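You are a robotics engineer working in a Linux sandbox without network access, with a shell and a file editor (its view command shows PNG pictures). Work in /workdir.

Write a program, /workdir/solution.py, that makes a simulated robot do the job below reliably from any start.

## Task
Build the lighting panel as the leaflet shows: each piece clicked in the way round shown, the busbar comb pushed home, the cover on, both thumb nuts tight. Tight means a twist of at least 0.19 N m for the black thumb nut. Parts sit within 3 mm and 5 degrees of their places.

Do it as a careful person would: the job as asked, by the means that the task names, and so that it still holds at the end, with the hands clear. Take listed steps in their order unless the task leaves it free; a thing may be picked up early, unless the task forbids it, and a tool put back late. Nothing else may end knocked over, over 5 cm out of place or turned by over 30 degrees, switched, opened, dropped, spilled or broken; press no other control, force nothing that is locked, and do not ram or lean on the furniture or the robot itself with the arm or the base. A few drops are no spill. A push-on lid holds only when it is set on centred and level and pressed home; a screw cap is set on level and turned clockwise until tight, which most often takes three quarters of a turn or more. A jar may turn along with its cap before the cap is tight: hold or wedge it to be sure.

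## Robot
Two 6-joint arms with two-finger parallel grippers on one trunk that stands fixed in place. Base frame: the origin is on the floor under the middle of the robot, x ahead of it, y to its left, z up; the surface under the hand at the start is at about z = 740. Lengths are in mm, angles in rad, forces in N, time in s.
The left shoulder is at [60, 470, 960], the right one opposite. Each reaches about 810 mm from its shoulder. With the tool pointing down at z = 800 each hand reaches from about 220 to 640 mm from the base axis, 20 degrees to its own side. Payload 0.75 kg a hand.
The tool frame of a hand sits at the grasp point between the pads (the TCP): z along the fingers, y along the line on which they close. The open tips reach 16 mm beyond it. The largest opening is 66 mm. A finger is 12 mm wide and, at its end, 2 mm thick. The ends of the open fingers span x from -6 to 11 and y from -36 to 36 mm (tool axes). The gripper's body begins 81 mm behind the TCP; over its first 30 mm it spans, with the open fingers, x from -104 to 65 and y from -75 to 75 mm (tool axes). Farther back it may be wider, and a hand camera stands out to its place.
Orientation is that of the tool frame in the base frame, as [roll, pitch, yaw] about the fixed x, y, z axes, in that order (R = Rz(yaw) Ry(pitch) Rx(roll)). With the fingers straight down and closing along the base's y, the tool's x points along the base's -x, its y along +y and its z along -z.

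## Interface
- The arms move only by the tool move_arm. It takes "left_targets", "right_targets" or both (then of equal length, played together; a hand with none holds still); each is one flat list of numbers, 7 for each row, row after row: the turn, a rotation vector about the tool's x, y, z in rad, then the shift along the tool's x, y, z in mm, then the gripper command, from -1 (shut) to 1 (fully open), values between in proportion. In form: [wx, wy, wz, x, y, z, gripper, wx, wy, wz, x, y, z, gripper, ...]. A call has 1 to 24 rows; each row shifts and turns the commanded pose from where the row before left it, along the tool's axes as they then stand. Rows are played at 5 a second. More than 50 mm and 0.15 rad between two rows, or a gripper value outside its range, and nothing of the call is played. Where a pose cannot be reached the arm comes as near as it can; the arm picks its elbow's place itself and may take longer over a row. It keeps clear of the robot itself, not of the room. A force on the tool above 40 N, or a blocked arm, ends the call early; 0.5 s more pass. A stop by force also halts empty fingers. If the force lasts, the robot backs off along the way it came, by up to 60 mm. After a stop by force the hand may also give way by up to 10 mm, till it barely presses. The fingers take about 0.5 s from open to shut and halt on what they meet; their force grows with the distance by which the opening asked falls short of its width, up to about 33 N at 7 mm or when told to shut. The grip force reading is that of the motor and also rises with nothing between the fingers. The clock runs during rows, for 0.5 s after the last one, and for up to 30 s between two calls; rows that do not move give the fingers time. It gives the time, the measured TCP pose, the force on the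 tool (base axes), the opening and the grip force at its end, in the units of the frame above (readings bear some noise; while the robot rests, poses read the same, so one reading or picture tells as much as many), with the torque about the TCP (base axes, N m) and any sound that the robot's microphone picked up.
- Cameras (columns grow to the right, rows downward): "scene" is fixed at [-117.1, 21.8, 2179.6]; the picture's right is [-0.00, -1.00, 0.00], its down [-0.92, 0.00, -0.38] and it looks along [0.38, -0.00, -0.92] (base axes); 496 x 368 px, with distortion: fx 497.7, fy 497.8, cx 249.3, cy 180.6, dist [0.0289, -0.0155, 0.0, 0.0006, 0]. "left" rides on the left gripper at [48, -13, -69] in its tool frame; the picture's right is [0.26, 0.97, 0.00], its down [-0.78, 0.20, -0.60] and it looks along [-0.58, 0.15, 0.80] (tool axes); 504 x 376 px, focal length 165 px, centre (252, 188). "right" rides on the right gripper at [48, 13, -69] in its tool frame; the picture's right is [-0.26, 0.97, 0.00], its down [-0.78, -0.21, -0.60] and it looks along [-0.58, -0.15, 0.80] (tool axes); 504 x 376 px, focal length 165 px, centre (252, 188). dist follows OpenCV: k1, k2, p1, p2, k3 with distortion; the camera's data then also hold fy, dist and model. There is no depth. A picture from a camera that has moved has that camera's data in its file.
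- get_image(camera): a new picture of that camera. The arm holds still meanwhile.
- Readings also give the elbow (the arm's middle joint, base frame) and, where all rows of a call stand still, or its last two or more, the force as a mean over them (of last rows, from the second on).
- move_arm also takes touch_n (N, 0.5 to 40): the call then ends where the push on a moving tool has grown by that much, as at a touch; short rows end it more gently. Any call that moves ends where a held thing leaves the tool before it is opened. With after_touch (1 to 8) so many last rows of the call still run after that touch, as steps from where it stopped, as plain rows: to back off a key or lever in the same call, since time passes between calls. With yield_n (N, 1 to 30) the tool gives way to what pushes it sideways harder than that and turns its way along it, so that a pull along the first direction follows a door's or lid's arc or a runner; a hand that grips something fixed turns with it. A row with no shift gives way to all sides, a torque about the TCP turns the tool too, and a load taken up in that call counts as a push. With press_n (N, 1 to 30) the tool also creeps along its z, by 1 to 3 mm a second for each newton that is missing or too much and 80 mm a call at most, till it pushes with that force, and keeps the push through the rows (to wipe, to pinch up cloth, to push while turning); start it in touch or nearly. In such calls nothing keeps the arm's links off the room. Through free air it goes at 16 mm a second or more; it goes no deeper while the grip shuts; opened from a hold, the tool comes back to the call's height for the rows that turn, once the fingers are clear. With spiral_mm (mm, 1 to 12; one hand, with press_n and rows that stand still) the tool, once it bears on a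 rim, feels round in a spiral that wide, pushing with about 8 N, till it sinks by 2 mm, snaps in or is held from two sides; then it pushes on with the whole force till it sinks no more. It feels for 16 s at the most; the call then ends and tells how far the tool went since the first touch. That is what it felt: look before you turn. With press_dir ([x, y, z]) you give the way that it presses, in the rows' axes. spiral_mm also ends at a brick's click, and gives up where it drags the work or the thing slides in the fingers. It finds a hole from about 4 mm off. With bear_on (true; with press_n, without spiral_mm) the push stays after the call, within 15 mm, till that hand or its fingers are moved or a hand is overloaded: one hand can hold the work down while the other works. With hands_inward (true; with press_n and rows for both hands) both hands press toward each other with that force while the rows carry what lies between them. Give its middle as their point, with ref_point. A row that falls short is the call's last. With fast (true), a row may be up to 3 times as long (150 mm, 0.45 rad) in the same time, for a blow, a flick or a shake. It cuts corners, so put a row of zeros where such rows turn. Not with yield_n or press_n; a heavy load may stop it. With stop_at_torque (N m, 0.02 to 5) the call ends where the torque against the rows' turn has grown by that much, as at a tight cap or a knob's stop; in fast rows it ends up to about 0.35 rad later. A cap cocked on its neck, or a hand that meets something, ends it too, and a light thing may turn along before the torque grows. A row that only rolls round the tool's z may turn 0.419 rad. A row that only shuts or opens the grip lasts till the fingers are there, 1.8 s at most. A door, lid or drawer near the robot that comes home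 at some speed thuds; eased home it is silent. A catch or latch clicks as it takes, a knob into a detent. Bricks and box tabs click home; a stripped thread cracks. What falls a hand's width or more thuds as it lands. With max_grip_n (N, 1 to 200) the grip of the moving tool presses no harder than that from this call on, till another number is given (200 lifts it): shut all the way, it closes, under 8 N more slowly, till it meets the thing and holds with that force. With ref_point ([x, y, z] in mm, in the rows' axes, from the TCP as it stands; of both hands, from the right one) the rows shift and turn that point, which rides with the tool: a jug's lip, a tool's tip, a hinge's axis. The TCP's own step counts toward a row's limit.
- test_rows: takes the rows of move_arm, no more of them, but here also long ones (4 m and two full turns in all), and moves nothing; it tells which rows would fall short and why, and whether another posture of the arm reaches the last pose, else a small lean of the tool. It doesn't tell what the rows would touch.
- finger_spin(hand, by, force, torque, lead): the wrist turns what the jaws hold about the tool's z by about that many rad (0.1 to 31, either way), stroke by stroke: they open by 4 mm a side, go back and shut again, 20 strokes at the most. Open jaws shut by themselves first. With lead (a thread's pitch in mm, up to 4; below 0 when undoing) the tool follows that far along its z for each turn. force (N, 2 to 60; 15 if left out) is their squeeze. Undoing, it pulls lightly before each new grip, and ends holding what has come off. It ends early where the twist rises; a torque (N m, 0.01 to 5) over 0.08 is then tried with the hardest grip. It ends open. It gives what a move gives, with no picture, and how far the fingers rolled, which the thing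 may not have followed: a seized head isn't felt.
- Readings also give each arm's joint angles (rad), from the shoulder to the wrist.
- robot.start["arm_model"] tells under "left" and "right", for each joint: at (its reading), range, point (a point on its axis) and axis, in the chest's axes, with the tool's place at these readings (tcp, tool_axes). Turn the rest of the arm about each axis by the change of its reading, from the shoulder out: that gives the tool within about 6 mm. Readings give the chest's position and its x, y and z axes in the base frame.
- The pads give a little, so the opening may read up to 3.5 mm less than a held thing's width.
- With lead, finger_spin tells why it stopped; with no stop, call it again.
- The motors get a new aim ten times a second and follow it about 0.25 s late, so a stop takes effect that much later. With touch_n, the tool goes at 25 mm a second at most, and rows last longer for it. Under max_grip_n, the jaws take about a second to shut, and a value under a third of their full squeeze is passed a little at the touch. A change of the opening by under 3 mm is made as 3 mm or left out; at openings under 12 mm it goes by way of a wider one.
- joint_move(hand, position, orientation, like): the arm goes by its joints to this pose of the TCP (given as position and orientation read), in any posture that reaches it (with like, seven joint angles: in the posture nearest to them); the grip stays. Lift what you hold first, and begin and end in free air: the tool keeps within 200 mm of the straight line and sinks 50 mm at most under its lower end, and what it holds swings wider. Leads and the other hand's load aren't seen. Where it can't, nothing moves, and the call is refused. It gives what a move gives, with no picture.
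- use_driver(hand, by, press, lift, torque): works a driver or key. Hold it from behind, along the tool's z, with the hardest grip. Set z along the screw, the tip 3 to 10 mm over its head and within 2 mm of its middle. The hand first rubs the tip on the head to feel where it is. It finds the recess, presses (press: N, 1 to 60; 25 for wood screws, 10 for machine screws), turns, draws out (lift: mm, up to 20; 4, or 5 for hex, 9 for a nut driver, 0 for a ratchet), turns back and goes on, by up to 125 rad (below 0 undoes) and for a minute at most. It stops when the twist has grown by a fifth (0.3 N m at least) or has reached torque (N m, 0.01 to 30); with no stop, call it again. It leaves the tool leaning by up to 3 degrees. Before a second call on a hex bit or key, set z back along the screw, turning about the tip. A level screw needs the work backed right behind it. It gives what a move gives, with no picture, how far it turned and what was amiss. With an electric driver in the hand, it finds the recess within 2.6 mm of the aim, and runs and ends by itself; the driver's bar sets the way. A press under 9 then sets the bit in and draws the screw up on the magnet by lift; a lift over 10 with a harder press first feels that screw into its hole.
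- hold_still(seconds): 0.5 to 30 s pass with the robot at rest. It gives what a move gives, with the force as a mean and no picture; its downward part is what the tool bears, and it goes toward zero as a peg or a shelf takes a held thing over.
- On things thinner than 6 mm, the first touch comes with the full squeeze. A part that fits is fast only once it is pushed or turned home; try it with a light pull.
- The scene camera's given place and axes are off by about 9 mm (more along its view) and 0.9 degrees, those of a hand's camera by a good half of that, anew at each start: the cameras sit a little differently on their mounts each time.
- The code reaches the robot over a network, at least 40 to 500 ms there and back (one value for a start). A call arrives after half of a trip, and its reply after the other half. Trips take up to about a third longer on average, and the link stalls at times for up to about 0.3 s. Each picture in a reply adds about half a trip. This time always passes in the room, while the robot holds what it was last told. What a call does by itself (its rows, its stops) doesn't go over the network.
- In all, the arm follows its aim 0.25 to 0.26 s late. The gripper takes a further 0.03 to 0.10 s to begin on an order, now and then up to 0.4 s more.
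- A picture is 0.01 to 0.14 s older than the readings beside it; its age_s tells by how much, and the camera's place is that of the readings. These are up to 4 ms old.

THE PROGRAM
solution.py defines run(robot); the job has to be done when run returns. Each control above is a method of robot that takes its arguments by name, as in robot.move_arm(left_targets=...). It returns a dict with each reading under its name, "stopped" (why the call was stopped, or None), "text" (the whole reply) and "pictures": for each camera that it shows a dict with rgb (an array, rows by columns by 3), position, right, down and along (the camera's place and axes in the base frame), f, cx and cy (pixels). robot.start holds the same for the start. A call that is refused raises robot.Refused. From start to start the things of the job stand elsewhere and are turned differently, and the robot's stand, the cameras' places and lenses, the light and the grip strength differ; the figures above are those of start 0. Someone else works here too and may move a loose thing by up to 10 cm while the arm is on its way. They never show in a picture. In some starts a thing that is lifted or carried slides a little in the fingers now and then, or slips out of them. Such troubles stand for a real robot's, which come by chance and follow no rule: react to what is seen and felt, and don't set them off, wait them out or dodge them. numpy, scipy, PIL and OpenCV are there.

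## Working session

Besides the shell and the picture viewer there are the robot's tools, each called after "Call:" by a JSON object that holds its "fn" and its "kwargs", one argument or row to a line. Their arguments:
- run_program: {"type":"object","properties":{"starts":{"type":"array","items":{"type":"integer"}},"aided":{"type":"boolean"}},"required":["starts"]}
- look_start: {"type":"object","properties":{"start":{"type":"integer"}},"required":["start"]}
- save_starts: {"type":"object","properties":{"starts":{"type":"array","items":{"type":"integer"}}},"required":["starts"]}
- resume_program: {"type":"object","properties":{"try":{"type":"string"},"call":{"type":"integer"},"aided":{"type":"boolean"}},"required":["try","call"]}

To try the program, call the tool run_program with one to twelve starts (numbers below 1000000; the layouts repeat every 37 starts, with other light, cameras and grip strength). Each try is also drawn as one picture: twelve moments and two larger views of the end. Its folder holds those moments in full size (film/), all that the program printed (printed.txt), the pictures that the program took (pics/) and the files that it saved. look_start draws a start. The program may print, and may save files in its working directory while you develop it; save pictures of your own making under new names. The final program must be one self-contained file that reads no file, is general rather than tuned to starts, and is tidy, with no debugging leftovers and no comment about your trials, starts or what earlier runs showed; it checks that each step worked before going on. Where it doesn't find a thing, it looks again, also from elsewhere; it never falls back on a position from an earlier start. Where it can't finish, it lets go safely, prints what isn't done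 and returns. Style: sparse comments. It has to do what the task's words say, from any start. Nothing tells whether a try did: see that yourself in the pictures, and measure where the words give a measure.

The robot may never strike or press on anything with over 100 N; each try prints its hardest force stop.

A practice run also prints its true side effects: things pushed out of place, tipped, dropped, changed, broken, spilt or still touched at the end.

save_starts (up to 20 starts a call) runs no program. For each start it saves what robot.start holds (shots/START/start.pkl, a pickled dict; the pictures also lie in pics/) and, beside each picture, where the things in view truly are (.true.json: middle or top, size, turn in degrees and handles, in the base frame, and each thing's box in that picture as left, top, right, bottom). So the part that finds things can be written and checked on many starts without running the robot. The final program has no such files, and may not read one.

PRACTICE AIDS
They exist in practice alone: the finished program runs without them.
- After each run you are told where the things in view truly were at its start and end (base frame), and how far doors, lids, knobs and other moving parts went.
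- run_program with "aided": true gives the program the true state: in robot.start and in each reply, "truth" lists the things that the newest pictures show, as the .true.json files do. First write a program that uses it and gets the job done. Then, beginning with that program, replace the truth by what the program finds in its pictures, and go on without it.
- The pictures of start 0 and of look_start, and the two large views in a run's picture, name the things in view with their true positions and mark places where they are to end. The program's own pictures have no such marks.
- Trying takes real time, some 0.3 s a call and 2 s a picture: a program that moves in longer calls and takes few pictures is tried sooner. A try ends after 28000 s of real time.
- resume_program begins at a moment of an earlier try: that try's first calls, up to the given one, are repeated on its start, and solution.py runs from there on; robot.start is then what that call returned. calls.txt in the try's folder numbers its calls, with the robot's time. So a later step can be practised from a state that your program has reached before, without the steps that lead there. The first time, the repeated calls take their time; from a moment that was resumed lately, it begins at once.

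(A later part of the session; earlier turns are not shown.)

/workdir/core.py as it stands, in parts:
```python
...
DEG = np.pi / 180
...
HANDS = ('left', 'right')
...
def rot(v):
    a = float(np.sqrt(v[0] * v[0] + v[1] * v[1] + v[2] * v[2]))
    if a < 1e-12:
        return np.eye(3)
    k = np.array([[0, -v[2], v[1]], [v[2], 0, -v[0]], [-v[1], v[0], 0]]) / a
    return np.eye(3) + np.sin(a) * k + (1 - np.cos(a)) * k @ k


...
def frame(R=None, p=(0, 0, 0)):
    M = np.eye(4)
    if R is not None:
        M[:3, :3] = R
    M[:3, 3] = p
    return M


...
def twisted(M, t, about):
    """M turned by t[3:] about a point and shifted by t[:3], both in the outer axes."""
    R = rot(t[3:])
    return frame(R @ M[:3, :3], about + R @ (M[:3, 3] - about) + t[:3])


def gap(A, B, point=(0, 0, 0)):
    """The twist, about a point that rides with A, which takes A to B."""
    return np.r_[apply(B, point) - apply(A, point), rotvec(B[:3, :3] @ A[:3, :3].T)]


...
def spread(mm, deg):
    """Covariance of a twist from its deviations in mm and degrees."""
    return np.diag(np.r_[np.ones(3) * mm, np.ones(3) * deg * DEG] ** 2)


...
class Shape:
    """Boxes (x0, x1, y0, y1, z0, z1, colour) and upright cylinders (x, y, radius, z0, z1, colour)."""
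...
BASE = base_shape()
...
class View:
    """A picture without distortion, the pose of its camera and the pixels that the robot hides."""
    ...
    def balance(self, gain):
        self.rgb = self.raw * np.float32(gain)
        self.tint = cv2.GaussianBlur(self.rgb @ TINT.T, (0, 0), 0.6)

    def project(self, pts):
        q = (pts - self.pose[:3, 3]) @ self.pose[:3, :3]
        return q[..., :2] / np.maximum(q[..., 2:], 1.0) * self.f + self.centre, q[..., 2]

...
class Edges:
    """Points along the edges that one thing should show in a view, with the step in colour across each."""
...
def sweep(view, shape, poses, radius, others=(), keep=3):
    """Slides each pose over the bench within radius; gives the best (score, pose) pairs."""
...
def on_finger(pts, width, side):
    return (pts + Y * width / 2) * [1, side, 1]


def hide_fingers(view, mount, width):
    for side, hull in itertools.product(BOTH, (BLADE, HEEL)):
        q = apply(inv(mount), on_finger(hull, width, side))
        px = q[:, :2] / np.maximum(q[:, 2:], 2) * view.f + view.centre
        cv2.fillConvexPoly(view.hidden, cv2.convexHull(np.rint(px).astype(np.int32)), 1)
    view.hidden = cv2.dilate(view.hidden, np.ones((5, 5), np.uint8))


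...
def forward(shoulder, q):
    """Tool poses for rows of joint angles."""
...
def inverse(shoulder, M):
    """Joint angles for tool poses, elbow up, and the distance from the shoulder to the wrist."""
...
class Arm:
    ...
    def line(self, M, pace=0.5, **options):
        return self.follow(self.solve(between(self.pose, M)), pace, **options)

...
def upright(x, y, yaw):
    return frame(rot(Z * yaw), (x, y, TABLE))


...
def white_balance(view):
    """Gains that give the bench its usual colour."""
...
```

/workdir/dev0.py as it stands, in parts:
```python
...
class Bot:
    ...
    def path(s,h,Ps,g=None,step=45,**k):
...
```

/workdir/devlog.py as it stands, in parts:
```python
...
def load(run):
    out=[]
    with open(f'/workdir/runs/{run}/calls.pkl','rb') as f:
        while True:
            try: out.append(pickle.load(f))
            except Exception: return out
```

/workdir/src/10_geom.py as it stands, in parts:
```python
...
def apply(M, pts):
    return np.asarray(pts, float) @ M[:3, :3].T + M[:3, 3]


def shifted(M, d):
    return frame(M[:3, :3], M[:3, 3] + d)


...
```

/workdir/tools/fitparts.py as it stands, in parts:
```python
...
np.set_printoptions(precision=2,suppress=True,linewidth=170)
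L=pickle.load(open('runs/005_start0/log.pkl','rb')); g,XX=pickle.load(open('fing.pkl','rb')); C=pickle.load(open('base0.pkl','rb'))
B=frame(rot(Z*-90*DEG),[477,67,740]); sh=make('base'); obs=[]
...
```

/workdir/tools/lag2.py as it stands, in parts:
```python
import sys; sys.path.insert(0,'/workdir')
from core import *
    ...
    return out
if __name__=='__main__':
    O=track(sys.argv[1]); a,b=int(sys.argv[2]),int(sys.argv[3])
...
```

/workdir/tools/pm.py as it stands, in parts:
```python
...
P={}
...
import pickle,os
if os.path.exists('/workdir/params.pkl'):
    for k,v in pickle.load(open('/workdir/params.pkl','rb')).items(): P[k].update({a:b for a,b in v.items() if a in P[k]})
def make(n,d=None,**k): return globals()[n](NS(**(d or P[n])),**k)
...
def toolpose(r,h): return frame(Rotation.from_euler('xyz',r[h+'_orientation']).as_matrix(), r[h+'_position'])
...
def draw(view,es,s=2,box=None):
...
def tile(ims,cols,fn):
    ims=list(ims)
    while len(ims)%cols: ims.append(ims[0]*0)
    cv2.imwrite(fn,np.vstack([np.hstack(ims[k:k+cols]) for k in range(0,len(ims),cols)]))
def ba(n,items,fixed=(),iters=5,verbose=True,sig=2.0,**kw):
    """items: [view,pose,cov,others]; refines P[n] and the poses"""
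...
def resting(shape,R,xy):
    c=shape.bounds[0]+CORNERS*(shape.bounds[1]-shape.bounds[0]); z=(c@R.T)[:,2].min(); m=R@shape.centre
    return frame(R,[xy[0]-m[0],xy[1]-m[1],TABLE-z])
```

```bash
cd /workdir
cat > tools/resid.py <<'EOF'
import sys; sys.path.insert(0,'/workdir')
from core import *
import pickle
from scipy.optimize import least_squares
np.set_printoptions(precision=2,suppress=True,linewidth=190)
def grav(q):
    R=rot(Z*q[0]); ax=[R[:,2],R[:,1]]; R=R@rot(Y*q[1]); e=R@[59.55,0,300]; ax.append(R[:,1]); R=R@rot(Y*q[2]); f=R[:,2]*300; ax.append(R[:,2]); R=R@rot(Z*q[3]); ax.append(R[:,1]); R=R@rot(Y*q[4]); ax.append(R[:,2]); R=R@rot(Z*q[5]); g=R[:,2]*80-R[:,0]*10
    lev=[0*e,2.2*e+1.5*f+.8*g,1.5*f+.8*g,.8*g,.8*g,.8*g]
    return np.array([np.cross(l,-Z)@a for l,a in zip(lev,ax)])*9.8e-3
for run in sys.argv[1:]:
    shots,mounts,x0,S,sp=pickle.load(open(f'runs/{run}/tour.pkl','rb')); S=[s for s in S if s[0][0]!='scene']
    Ls=[np.linalg.cholesky(W).T for _,W in S]; G=[grav(s[0][1]) for s in S]
    def miss(x):
        out=[]
        for ((h,q,seen),W),g in zip(S,G):
            k=HANDS.index(h); sh=np.array([60,470-940*k,960+x[12]]); seen=frame(seen[:3,:3],seen[:3,3]*(1+x[22]/100))
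            m=twisted(mounts[h],x[23+6*k:29+6*k]*[1,1,1,DEG,DEG,DEG],mounts[h][:3,3])
            qq=q+(x[6*k:6*k+6]+x[16:22]*g+x[35+6*k:41+6*k]*(q-[0,.5,1.2,0,1.3,0]))*DEG
            out.append(gap(upright(*x[13:16]),forward(sh,qq)@m@seen,BASE.centre))
        return np.array(out)
    for name,on in(('plain',[]),('scale',[22]),('flex',range(17,22)),('mount',range(23,35)),('gain',range(35,47)),('flex+scale',range(17,23)),('all',range(17,47))):
        sg=np.r_[np.full(12,3),5,300,300,1,np.full(31,1e-5)]; full=np.r_[np.zeros(16),np.ones(6),2,np.tile([2,2,2,.4,.4,.4],2),np.ones(12)]
        sg[list(on)]=full[list(on)]; xi=np.r_[np.zeros(13),x0[19:],np.zeros(31)]
        r=least_squares(lambda u:np.r_[np.concatenate([L@m for L,m in zip(Ls,miss(xi+u*sg))]),u],np.zeros(47),method='lm'); x=xi+r.x*sg; m=miss(x)
        print(f'{name:10} cost {r.cost:.0f} rms',m[:,:3].std(0),m[:,3:].std(0)/DEG,'lift,base',x[12:15],x[list(on)])
        if name in('plain','flex+scale'): print('     off',x[:12])
EOF
python tools/resid.py 010_start0 010_start29
python - <<'EOF'
import pickle,cv2,numpy as np
s0=pickle.load(open('/workdir/runs/010_start0/tour.pkl','rb'))[0]; s1=pickle.load(open('/workdir/runs/010_start29/tour.pkl','rb'))[0]
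print([(i,t) for i,(t,*_) in enumerate(s0) if t!='base'])
g=[p['rgb'][::-1,::-1,::-1] for t,h,p,*_ in s0 if t=='gripper']; l=[p['rgb'][::-1,::-1,::-1] for t,h,p,*_ in s0+s1 if t=='leaflet']
gam=lambda im:(255*(im/255.)**0.6).astype(np.uint8)
ims=[cv2.resize(gam(x[130:376,130:380]),(390,390),interpolation=2) for x in g]
row=np.hstack(ims+[ims[0]*0]*(5-len(ims))); row2=np.hstack([cv2.resize(x[130:],(975,476),interpolation=2) for x in l])
cv2.imwrite('/workdir/v/a.png',np.vstack([row,row2]))
EOF
```

```text
plain      cost 43 rms [0.54 0.82 0.7 ] [0.18 0.22 0.14] lift,base [  2.89 463.86  78.14] []
     off [-0.43 -0.    0.45  1.91  2.95  3.18  0.49 -0.22  0.4   0.23  1.28 -3.05]
scale      cost 42 rms [0.56 0.79 0.69] [0.18 0.23 0.13] lift,base [  2.21 463.29  77.98] [-0.21]
flex       cost 37 rms [0.51 0.73 0.75] [0.16 0.2  0.12] lift,base [  2.68 462.94  78.06] [ 0.01  0.04  0.58 -0.12 -0.35]
mount      cost 38 rms [0.42 0.7  0.65] [0.15 0.21 0.13] lift,base [  2.88 463.81  77.9 ] [-0.22  0.1  -0.11  0.11  0.08  0.05 -0.06 -0.24 -0.43 -0.12 -0.08 -0.05]
gain       cost 36 rms [0.5  0.73 0.68] [0.16 0.19 0.12] lift,base [  2.41 462.7   77.83] [-0.03  0.09  0.05 -0.3   0.19  0.01  0.11  0.13 -0.04 -0.18  0.02 -0.  ]
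flex+scale cost 37 rms [0.53 0.73 0.74] [0.16 0.2  0.12] lift,base [  2.47 462.77  78.02] [ 0.01  0.05  0.56 -0.14 -0.36 -0.07]
     off [-0.52 -0.23  0.4   1.95  2.95  3.08  0.57 -0.45  0.33  0.18  1.32 -2.96]
all        cost 30 rms [0.45 0.57 0.59] [0.13 0.16 0.11] lift,base [  3.05 462.91  77.51] [ 0.    0.08  0.38  0.25 -0.29 -0.46 -0.4   0.2   0.82  0.11  0.04  0.05 -0.15 -0.29  1.07 -0.14 -0.12 -0.04 -0.18 -0.09  0.   -0.14  0.19  0.   -0.03 -0.03 -0.1  -0.07  0.   -0.01]
plain      cost 35 rms [0.67 0.8  0.7 ] [0.12 0.21 0.12] lift,base [  2.67 469.41 171.19] []
     off [ 0.87  0.22 -0.38 -3.38  1.77 -0.67  1.44  0.27  0.16 -4.51  1.09 -2.75]
scale      cost 35 rms [0.67 0.8  0.71] [0.12 0.21 0.12] lift,base [  2.69 469.42 171.19] [0.01]
flex       cost 34 rms [0.7  0.77 0.73] [0.13 0.2  0.12] lift,base [  3.03 469.64 171.02] [-0.02  0.06  0.23 -0.14  0.1 ]
mount      cost 30 rms [0.49 0.64 0.63] [0.12 0.2  0.11] lift,base [  2.81 469.55 171.44] [-0.27 -0.2   0.14  0.12  0.04 -0.   -0.19 -0.12  0.53 -0.05 -0.1  -0.05]
gain       cost 32 rms [0.7  0.72 0.75] [0.12 0.17 0.12] lift,base [  2.97 469.83 170.58] [ 0.07 -0.1   0.08  0.06  0.11 -0.   -0.14 -0.11 -0.15 -0.23  0.08  0.01]
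flex+scale cost 34 rms [0.69 0.77 0.74] [0.13 0.19 0.13] lift,base [  3.25 469.81 171.11] [-0.02  0.05  0.26 -0.11  0.1   0.08]
     off [ 0.9   0.47 -0.66 -3.37  1.76 -0.64  1.4   0.52 -0.1  -4.48  1.11 -2.79]
all        cost 24 rms [0.49 0.54 0.6 ] [0.11 0.15 0.11] lift,base [  2.8  469.59 170.41] [-0.01  0.09  0.05  0.07 -0.05 -0.59 -0.58 -0.13  1.09  0.12  0.03 -0.   -0.46 -0.13  1.63 -0.06 -0.12 -0.05 -0.06 -0.16  0.    0.08  0.07 -0.   -0.18 -0.21 -0.26 -0.24  0.    0.01]
[(0, 'scene'), (23, 'white panel cover'), (24, 'white panel cover'), (25, 'white panel cover'), (26, 'white panel cover'), (27, 'blue neutral bar'), (28, 'blue neutral bar'), (29, 'blue neutral bar'), (30, 'blue neutral bar'), (31, 'leaflet'), (54, 'black end stop'), (55, 'black end stop'), (56, 'black end stop'), (57, 'black end stop'), (58, 'black thumb nut'), (59, 'black thumb nut'), (60, 'black thumb nut'), (61, 'black thumb nut'), (62, 'gripper'), (63, 'gripper'), (64, 'gripper'), (65, 'gripper'), (66, 'gripper')]
```

View /workdir/v/a.png

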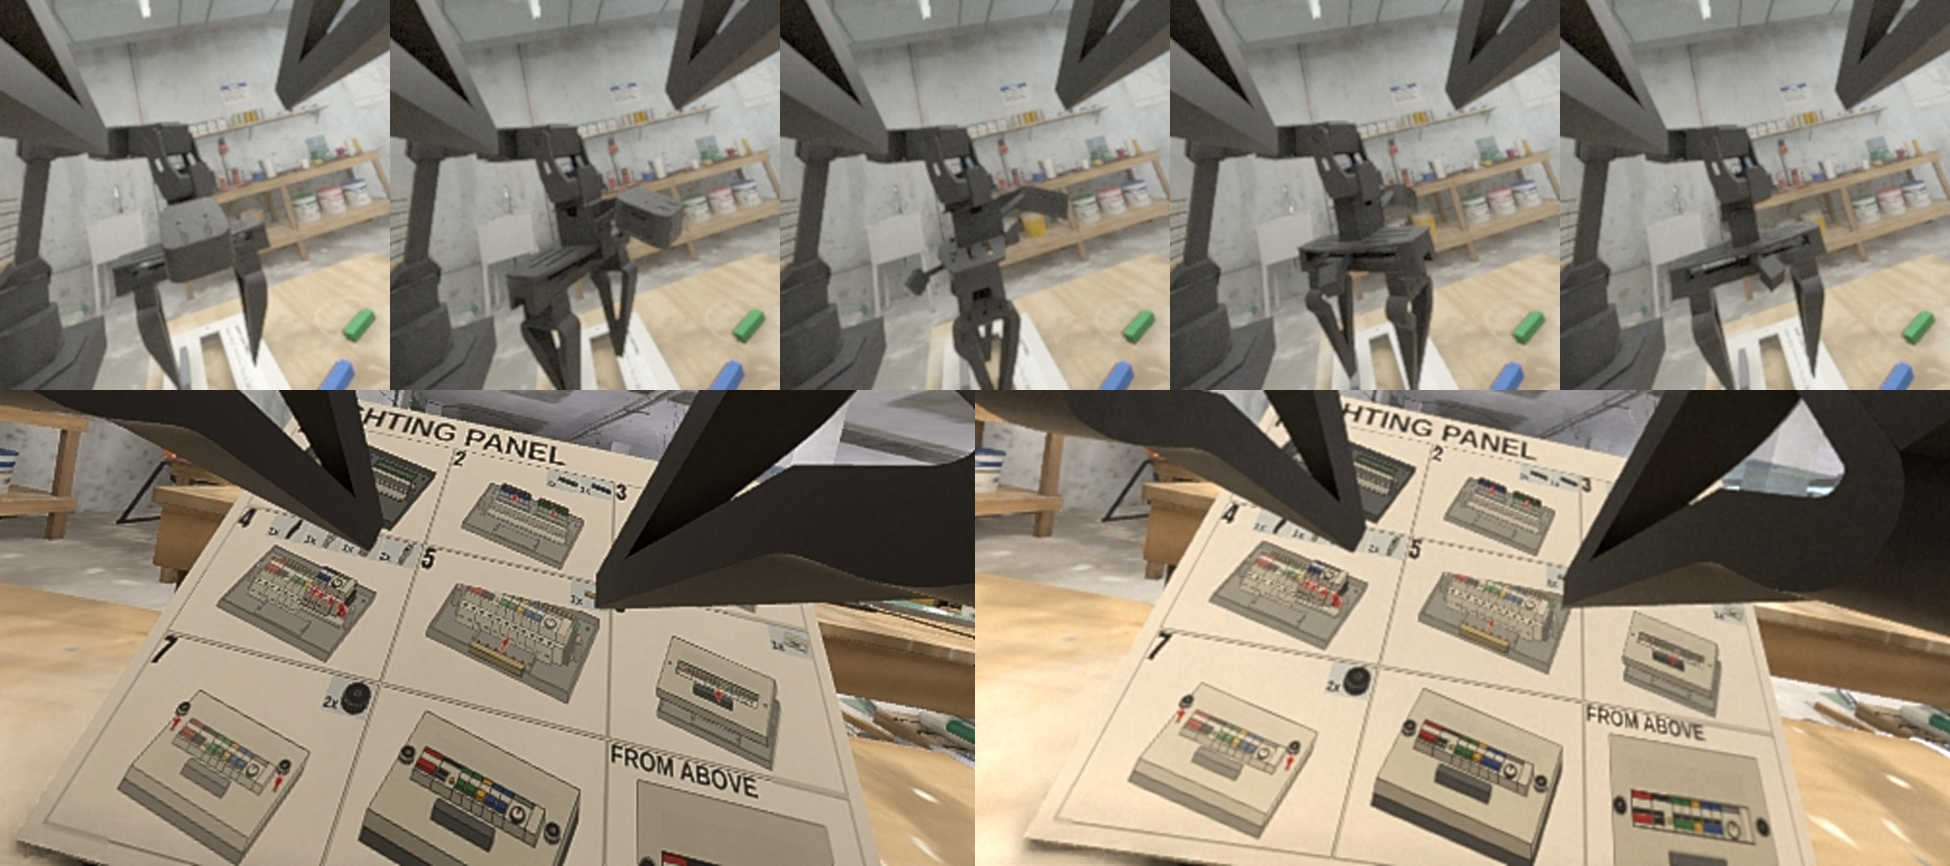

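```bash
cd /workdir; cat > tools/fit2.py <<'EOF'
from pm import *
import core
np.set_printoptions(precision=2,suppress=True,linewidth=170)
def tour(run):
    shots,mounts,x,S,sp=pickle.load(open(f'runs/{run}/tour.pkl','rb')); out=[]; gains={}
    for tag,h,p,q,both in shots:
        if h=='scene': continue
        k=HANDS.index(h); v=View(p,forward(np.array([60,470-940*k,960.]),q+x[6*k:6*k+6])@mounts[h],h); hide_fingers(v,mounts[h],66)
        if h not in gains: gains[h]=white_balance(v)
        v.balance(gains[h]); out.append((tag,v,both))
    return out,x
if __name__=='__main__':
    T0,x0=tour('010_start0'); T1,x1=tour('010_start29')
    p=P['base']
    for k in('rim','fz','shz','gz','rz','wz','pz','tz'): p[k]-=2.7
    p['floor']=3
    items=[[v,upright(*x[19:]),spread(.7,.2),[]] for T,x in((T0,x0),(T1,x1)) for t,v,_ in T if t=='base'][::2]
    for rep in range(2):
        for it,x in zip(items,[x0]*22+[x1]*22): it[1]=upright(*x[19:])
        ba('base',items,iters=3,verbose=rep==1); dz=np.mean([it[1][2,3]-740 for it in items]); print('dz',dz)
    ims=[]
    for v,pose,_,_ in items[3:40:6][:6]: ims.append(draw(v,[Edges(v,make('base'),pose)],2,[60,0,400,230]))
    tile(ims,3,'v/a.png'); pickle.dump(P,open('params.pkl','wb'))
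EOF
cp params.pkl params0.pkl; python tools/fit2.py
```

```text
dz -0.6556490868041206
base [0.71, 0.73, 0.71, 0.69, 0.77, 0.7, 0.7, 0.72, 0.73, 0.74, 0.74, 0.6, 0.68, 0.67, 0.66, 0.6, 0.63, 0.67, 0.72, 0.71, 0.72, 0.59, 0.66, 0.67, 0.73, 0.72, 0.74, 0.69, 0.69, 0.67, 0.69, 0.74, 0.65, 0.64, 0.63, 0.67, 0.65, 0.67, 0.65, 0.66, 0.65, 0.68, 0.63, 0.63]
   hx=141.2 hy=96.2 rim=22.6 wall=0.0 floor=3.1 fx0=8.4 fx1=107.5 fy0=57.1 fy1=82.8 ft=4.6 fz=8.2 sx=108.3 sy0=42.4 sy1=56.0 shx=60.2 shy0=-81.3 shy1=-42.9 shz=14.5 gx=54.2 gy0=-69.2 gy1=-43.1 gz=19.5 rx=120.4 ry=17.6 ri=12.5 rz=11.0 wx0=-116.9 wx1=-108.2 wy=25.6 wz=39.4 tx=128.7 pr=7.3 pz=51.4 tr=2.2 tz=68.9 scx=123.6 scy=78.8 scr=2.4
dz -0.8701917209401286
```

View /workdir/v/a.png

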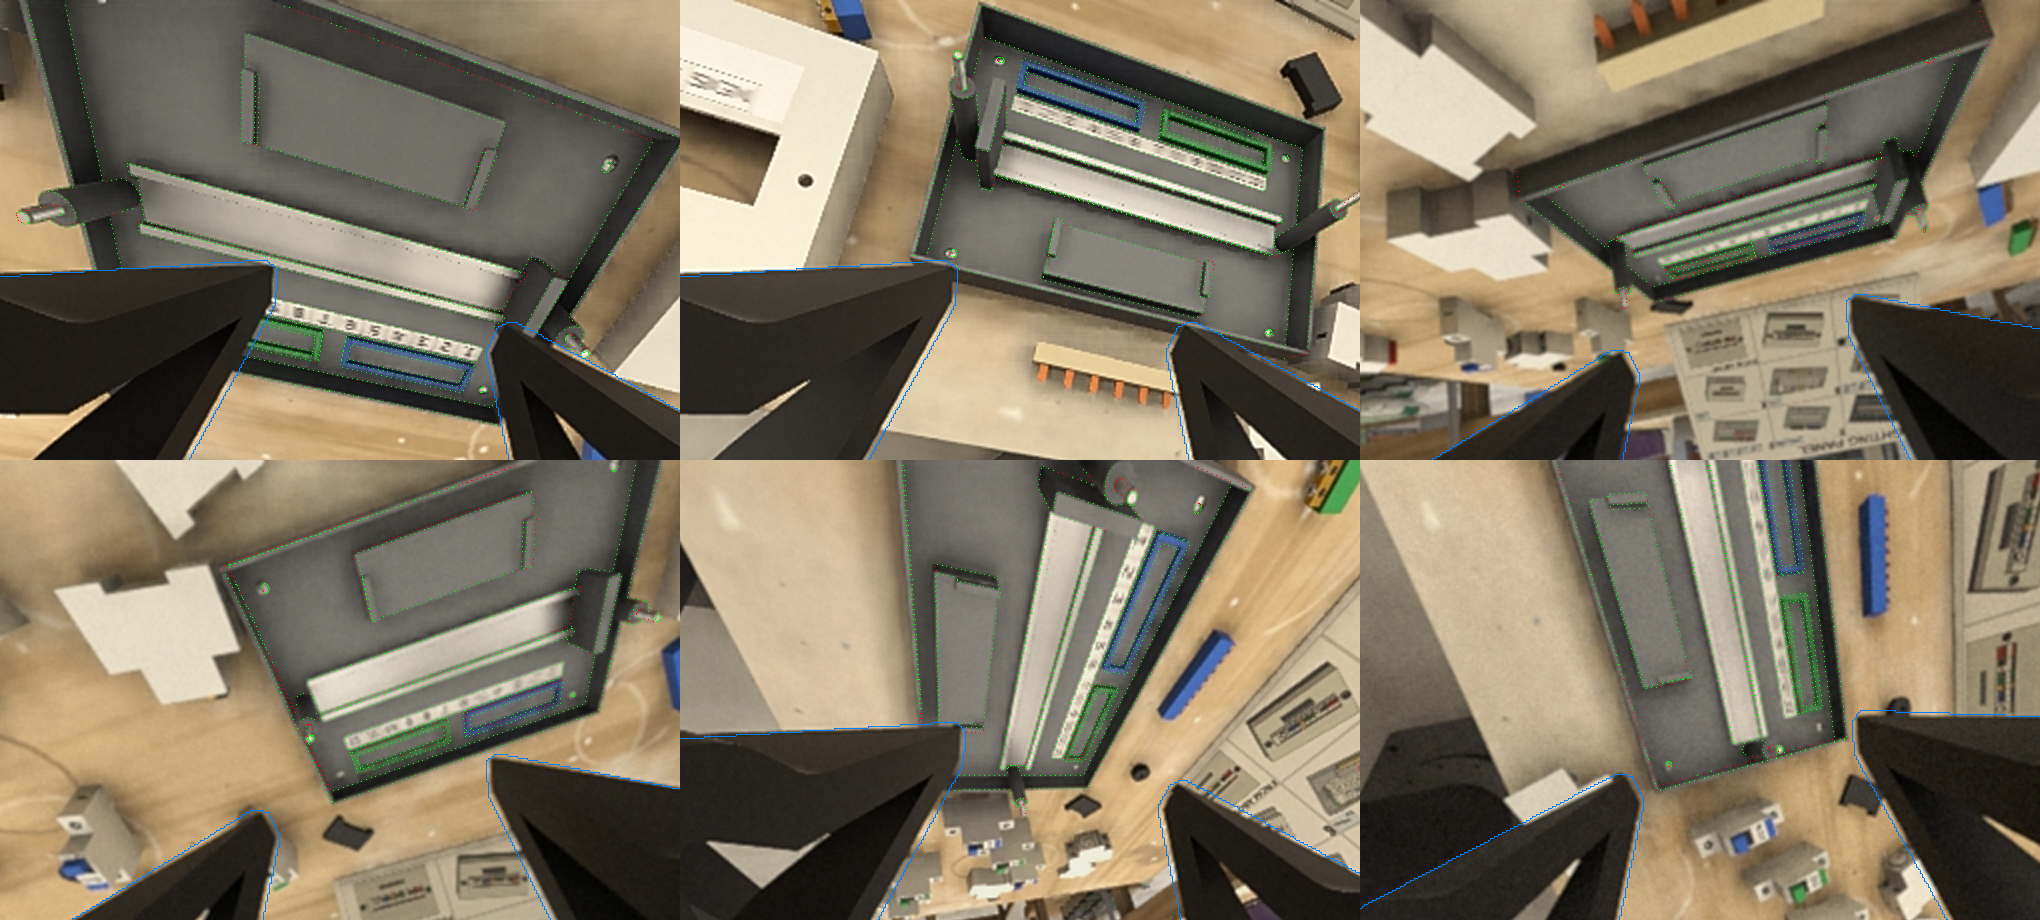

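```bash
cd /workdir; cat > tools/fit3.py <<'EOF'
from fit2 import *
P['base'].update(hx=143,hy=98,wall=3,rim=22,floor=3,fz=7.7,shz=14,gz=19,rz=10.5,wz=39,pz=51,tz=68.5)
T0,x0=tour('010_start0'); T1,x1=tour('010_start29')
shots,mounts,*_=pickle.load(open('runs/010_start0/tour.pkl','rb'))
L=pickle.load(open('runs/005_start0/log.pkl','rb'))
def view(i):
    t,h,r,l=L[i]; k=HANDS.index(h); sh=np.array([60,470-940*k,960.]); v=View(r['pictures'][h],forward(sh,inverse(sh,toolpose(l,h))[0]+x0[6*k:6*k+6])@mounts[h],h); hide_fingers(v,mounts[h],66); v.balance(white_balance(v)); return v
if __name__=='__main__':
  P['bar'].update(hx=45,hy=8,z=16,bx=42.5,by=4.5,bz=24); P['cover'].update(hy0=-61,hy1=-49,hdx=45,t=3)
  ims=[]
  for n,groups,rests,fixed in [('bar',[([view(i) for i in range(19,24)]+[v for t,v,_ in T0 if 'bar' in t],(574,322)),([v for t,v,_ in T1 if 'bar' in t],(638,186))],[rot(X*np.pi/2)],['hx','hy']),
     ('cover',[([view(i) for i in range(24,29)]+[v for t,v,_ in T0 if 'cover' in t],(408,410)),([v for t,v,_ in T1 if 'cover' in t],(649,611))],[np.eye(3)],['t']),
     ('stop',[([v for t,v,_ in T0 if 'stop' in t],(636,-68)),([v for t,v,_ in T1 if 'stop' in t],(596,-35))],[rot(Y*np.pi/2)],['w','hy']),
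     ('nut',[([v for t,v,_ in T0 if 'nut' in t],(555,-335)),([v for t,v,_ in T1 if 'nut' in t],(496,-360))],[np.eye(3)],['z'])]:
    sh=make(n); items=[]
    for vs,xy in groups:
        c=[p for v in vs[:4] for s,p in sweep(v,sh,[resting(sh,rot(Z*a*DEG)@rests[0],xy) for a in range(0,360,6 if n!='nut' else 400)],25,keep=1)]
        fs=max(([Fit(v,sh,p,spread(2,1)) for v in vs] for p in c),key=lambda fs:sum(f.share for f in fs))
        items+=[[v,f.pose,spread(.7,.4),[]] for v,f in zip(vs,fs)]
        print(n,xy,np.mean([apply(f.pose,sh.centre) for f in fs],0),np.std([apply(f.pose,sh.centre) for f in fs],0))
    ba(n,items,fixed=fixed,iters=5); sh=make(n)
    for v,p,_,_ in (items[-5:] if n!='cover' else items[4:9]):
        R=35 if n=='nut' else 50 if n=='stop' else 70
        u=np.clip(v.project(apply(p,sh.centre if n!='cover' else [0,-45,40]))[0]-R,0,[504-2*R,376-2*R]).astype(int); ims.append(cv2.resize(draw(v,[Edges(v,sh,p,step=5)],4,[*u,*(u+2*R)]),(380,380)))
  tile(ims,5,'v/a.png'); pickle.dump(P,open('params.pkl','wb'))
EOF
python tools/fit3.py
```

```text
bar (574, 322) [561.15 325.78 751.57] [1.72 1.59 3.93]Traceback (most recent call last):
  File "/workdir/tools/fit3.py", line 18, in <module>
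    fs=max(([Fit(v,sh,p,spread(2,1)) for v in vs] for p in c),key=lambda fs:sum(f.share for f in fs))
ValueError: max() iterable argument is empty
```

View /workdir/v/a.png

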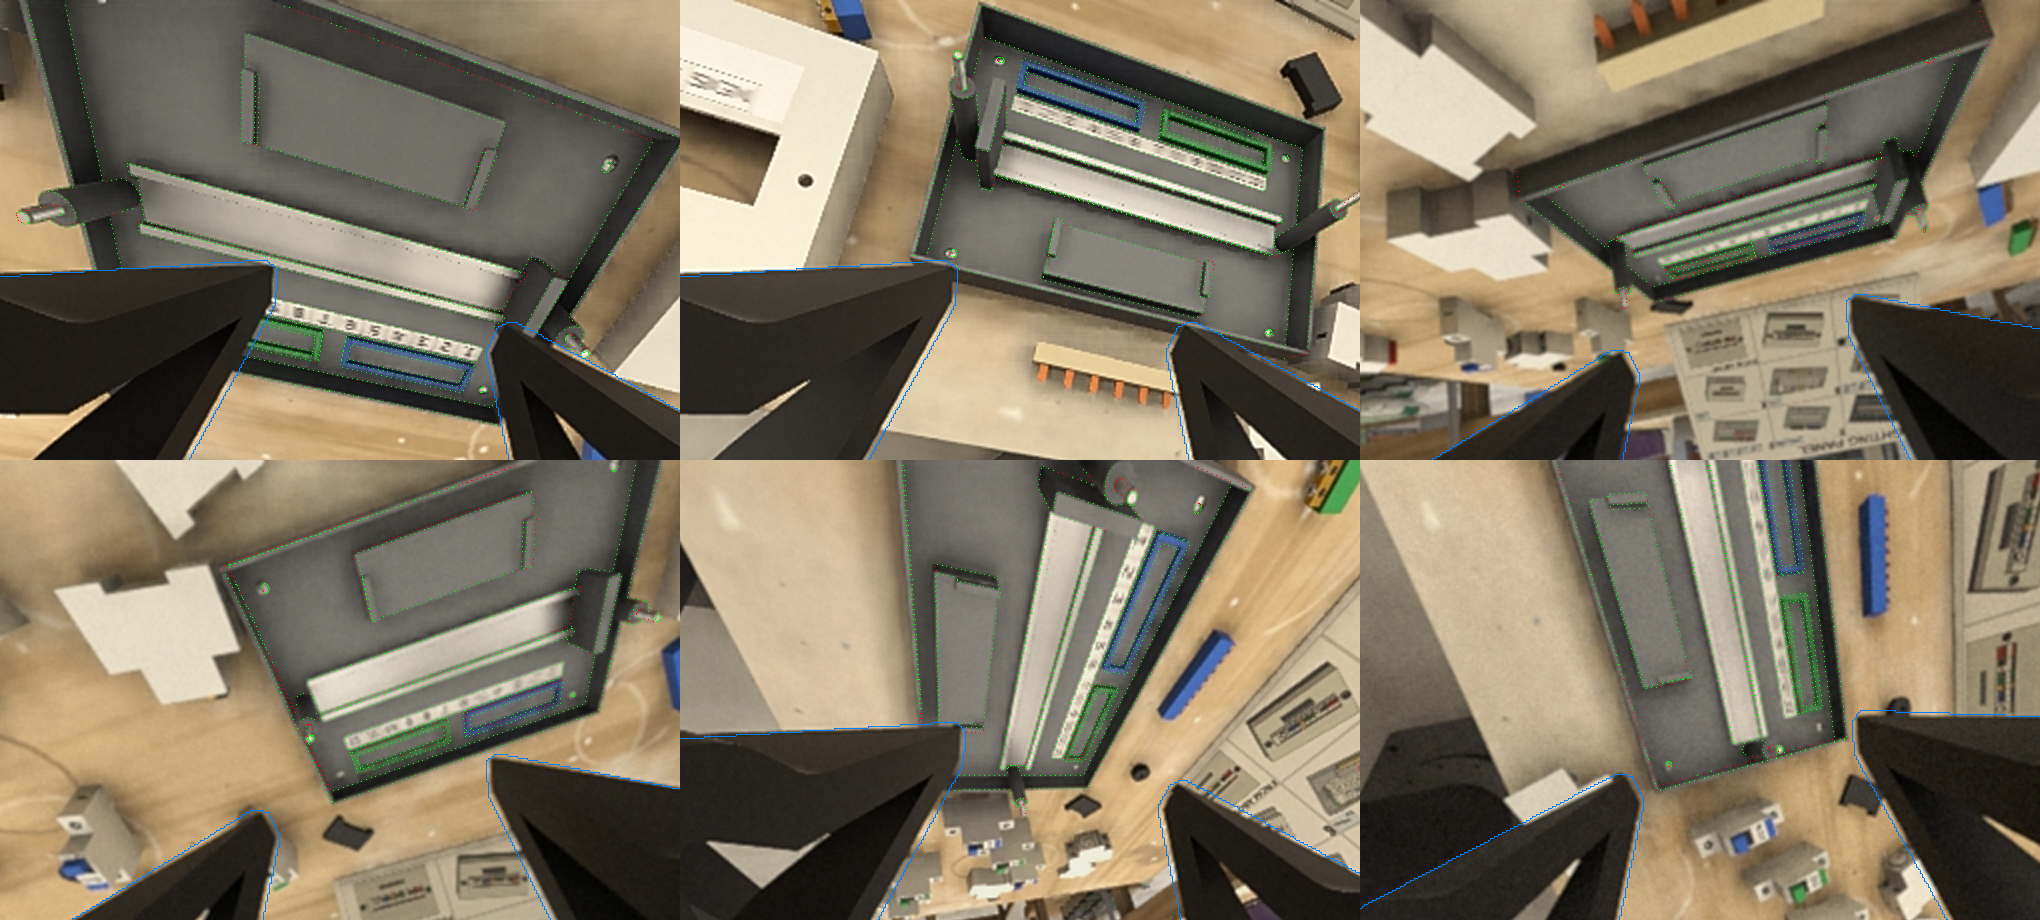

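```bash
cd /workdir; sed -i 's/    for vs,xy in groups:/    for vs,xy in [g for g in groups if g[0]]:/' tools/fit3.py; python tools/fit3.py
```

```text
bar (574, 322) [561.15 325.78 751.57] [1.72 1.59 3.93]
bar [0.59, 0.62, 0.46, 0.49, 0.58, 0.46, 0.59, 0.61, 0.6]
   z=16.8 bx=42.3 by=4.2 bz=24.5
cover (408, 410) [396.15 411.24 764.63] [0.89 0.7  0.87]
cover (649, 611) [644.39 606.74 765.79] [0.34 1.97 0.77]
cover [0.74, 0.79, 0.78, 0.64, 0.66, 0.76, 0.77, 0.74, 0.76, 0.72, 0.7, 0.76, 0.69]
   hx=142.9 hy=97.7 z=31.6 wx=108.4 wy=23.2 hdx=48.9 hy0=-63.0 hy1=-48.7 hz=52.8 tx=128.6 tr=3.6
stop (636, -68) [626.93 -62.63 743.84] [0.41 0.22 0.83]
stop [0.71, 0.71, 0.75, 0.75]
   sly=18.7(~0.4) slz=5.4 sh=36.1
nut (555, -335) [ 547.55 -329.3   745.75] [0.52 0.79 0.44]
nut (496, -360) [ 489.84 -362.79  744.66] [0.39 0.38 0.22]
nut [0.71, 0.7, 0.69, 0.73, 0.71, 0.72, 0.74, 0.73]
   r=12.8 z0=8.1(~0.6) hr=7.0(~2.0)
```

View /workdir/v/a.png

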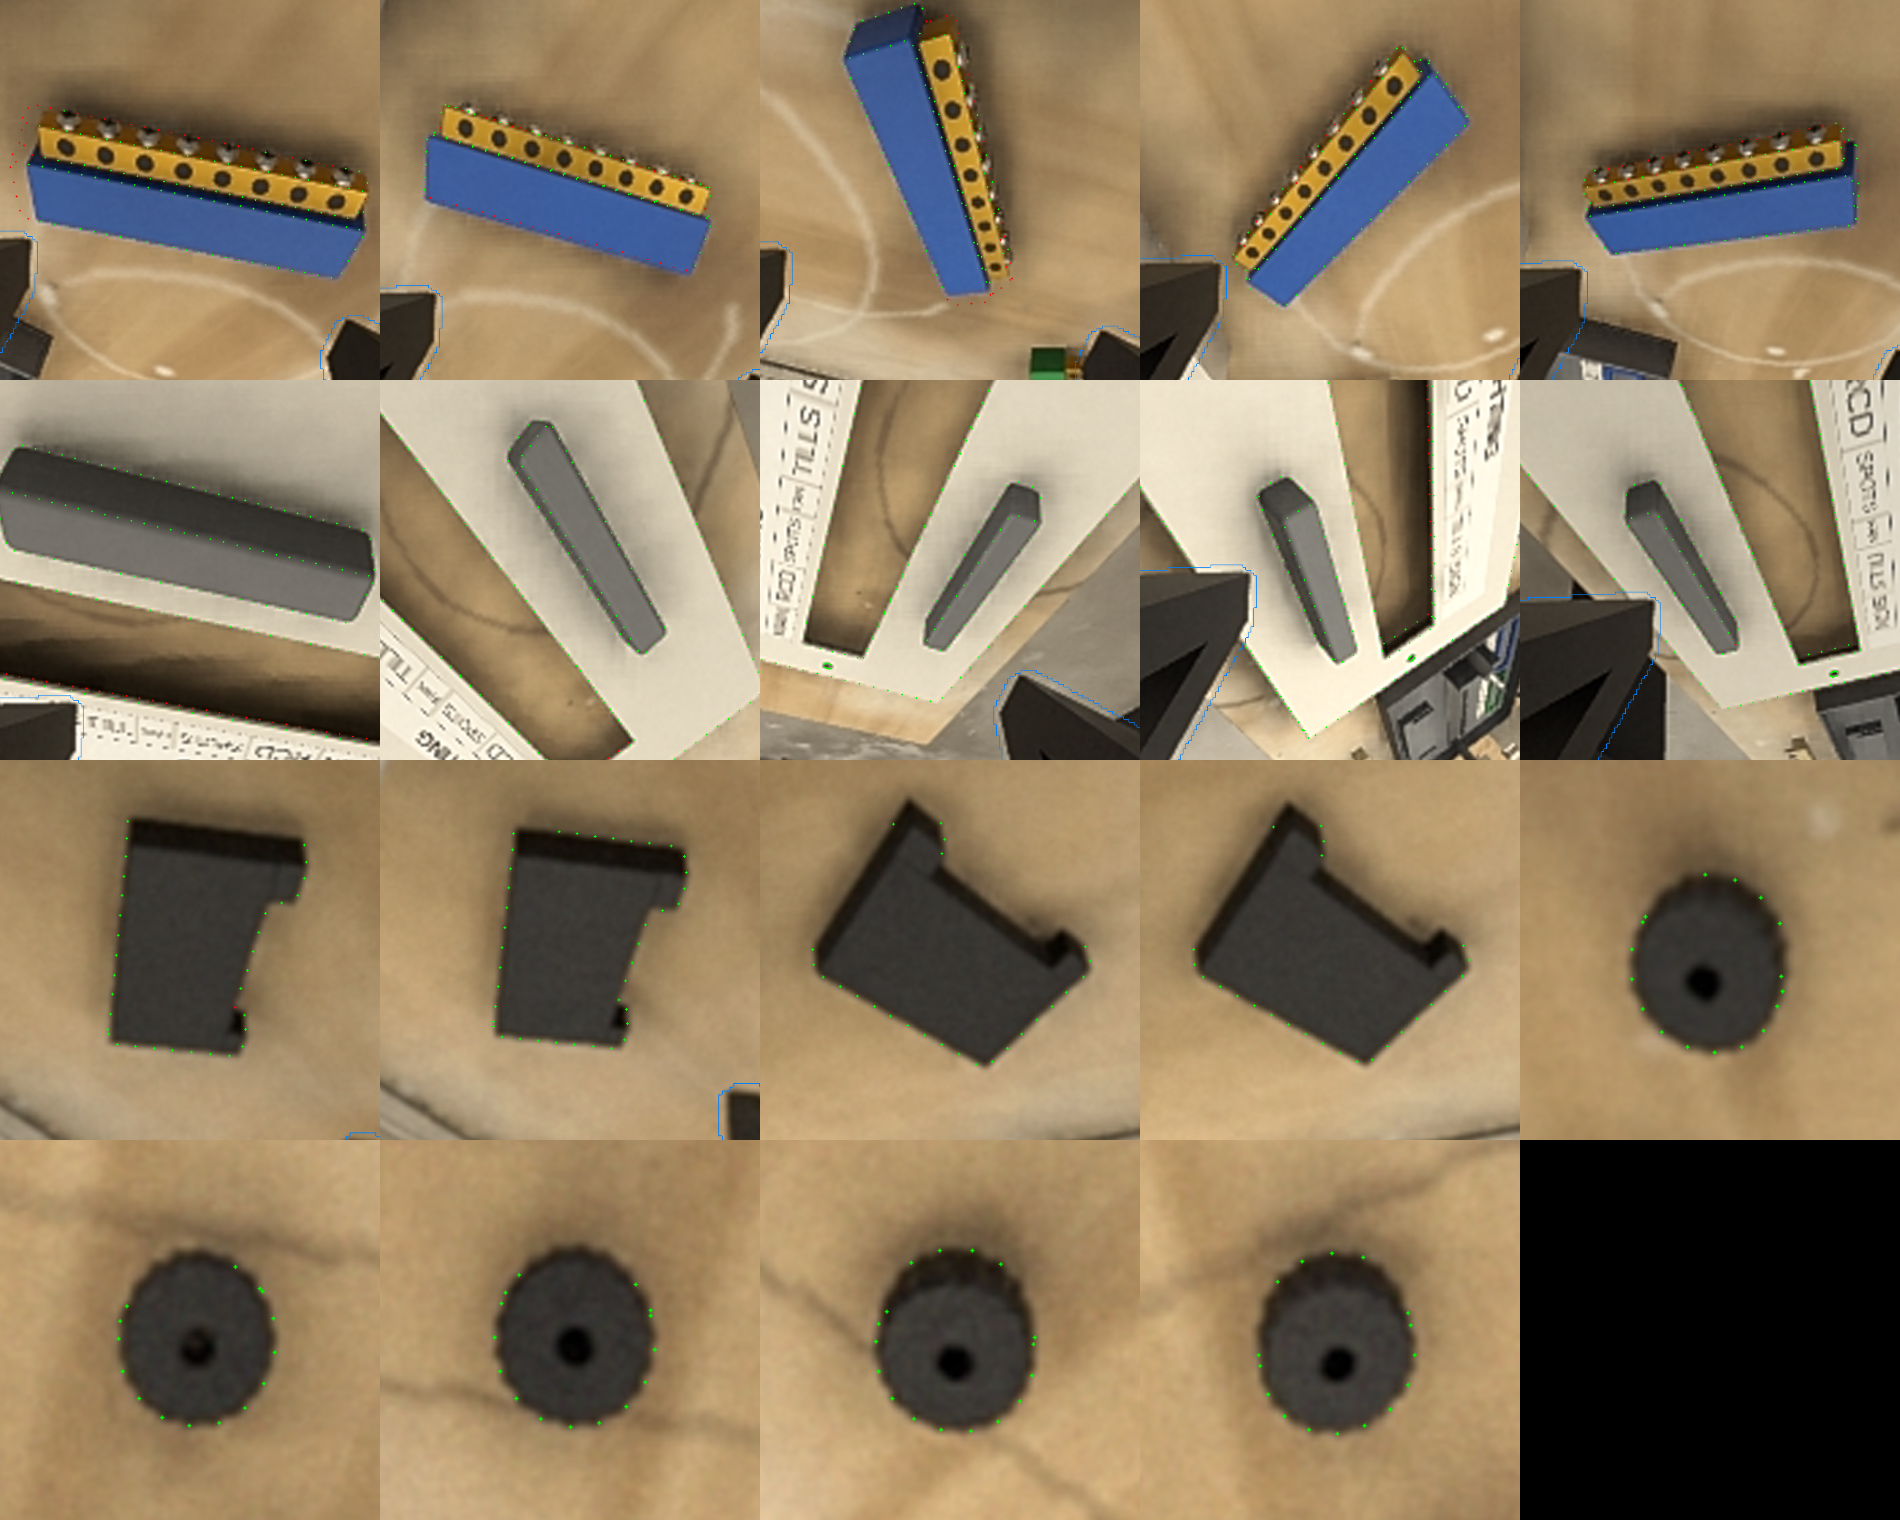

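```bash
cd /workdir; cat > tools/fit4.py <<'EOF'
from fit3 import *
P['bar'].update(hx=45,hy=8,z=18,bx=42.5,by=4.5,bz=25); n='bar'; sh=make(n)
vs=[view(i) for i in range(19,24)]+[v for t,v,_ in T0 if 'bar' in t]
p=sweep(vs[-1],sh,[shifted(resting(sh,rot(Z*a*DEG)@rot(X*np.pi/2),(562,326)),-Z) for a in range(0,360,3)],6,keep=1)[0][1]
p=Fit(vs[-1],sh,p,spread((2,2,.1),(.1,.1,2))).pose
for rep in range(2):
    items=[[v,p,spread((1,1,.3),(.2,.2,.5)),[]] for v in vs]; ba(n,items,fixed=['hy'],iters=3)
print([apply(i[1],sh.centre).round(1).tolist() for i in items]); pickle.dump(P,open('params.pkl','wb'))
G=Shape([(-25,20,-75,75,-112,-81,WHITE),(-104,-58,-23,23,-142,-96,WHITE),(-70,-15,-23,23,-152,-125,WHITE),(38,65,2,28,-88,-62,WHITE),(18,45,6,22,-102,-80,WHITE),(-25,16,-22,22,-215,-112,WHITE)])
G=Shape([(b[0],b[1],-b[3],-b[2],b[4],b[5],WHITE) for b in np.stack([G.lo,G.hi],-1).reshape(-1,6)])
ims=[]
for t,v,both in T0:
    if t!='gripper': continue
    M=forward(np.array([60,470,960.]),both['left'][0]+x0[:6]); im=cv2.resize((255*(v.raw/255)**.55).astype(np.uint8)[:,:,::-1],None,fx=4,fy=4,interpolation=2)
    for a,b in (v.project(apply(M,G.lines))[0]+.5)*4: cv2.line(im,tuple(a.astype(int).tolist()),tuple(b.astype(int).tolist()),(0,0,255))
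    for s in BOTH:
        for H in(BLADE,HEEL): cv2.polylines(im,[cv2.convexHull(((v.project(apply(M,on_finger(H,66,s)))[0]+.5)*4).astype(np.int32))],True,(0,255,0))
    ims.append(im[:800,680:1330][::-1,::-1])
tile(ims[::2],3,'v/a.png')
EOF
python tools/fit4.py
```

```text
bar [0.6, 0.63, 0.51, 0.53, 0.65, 0.56, 0.64, 0.65, 0.63]
   hx=44.8 z=17.8 bx=41.9 by=4.2 bz=25.8
bar [0.59, 0.63, 0.51, 0.53, 0.65, 0.57, 0.64, 0.64, 0.63]
   hx=44.7 z=17.8 bx=41.9 by=4.3 bz=25.8
[[561.4, 325.1, 747.4], [562.7, 324.6, 746.6], [561.9, 324.5, 746.6], [562.2, 324.7, 746.9], [562.8, 324.8, 747.3], [562.2, 325.1, 747.0], [562.1, 326.4, 746.7], [562.6, 324.2, 746.9], [563.1, 324.2, 747.3]]
```

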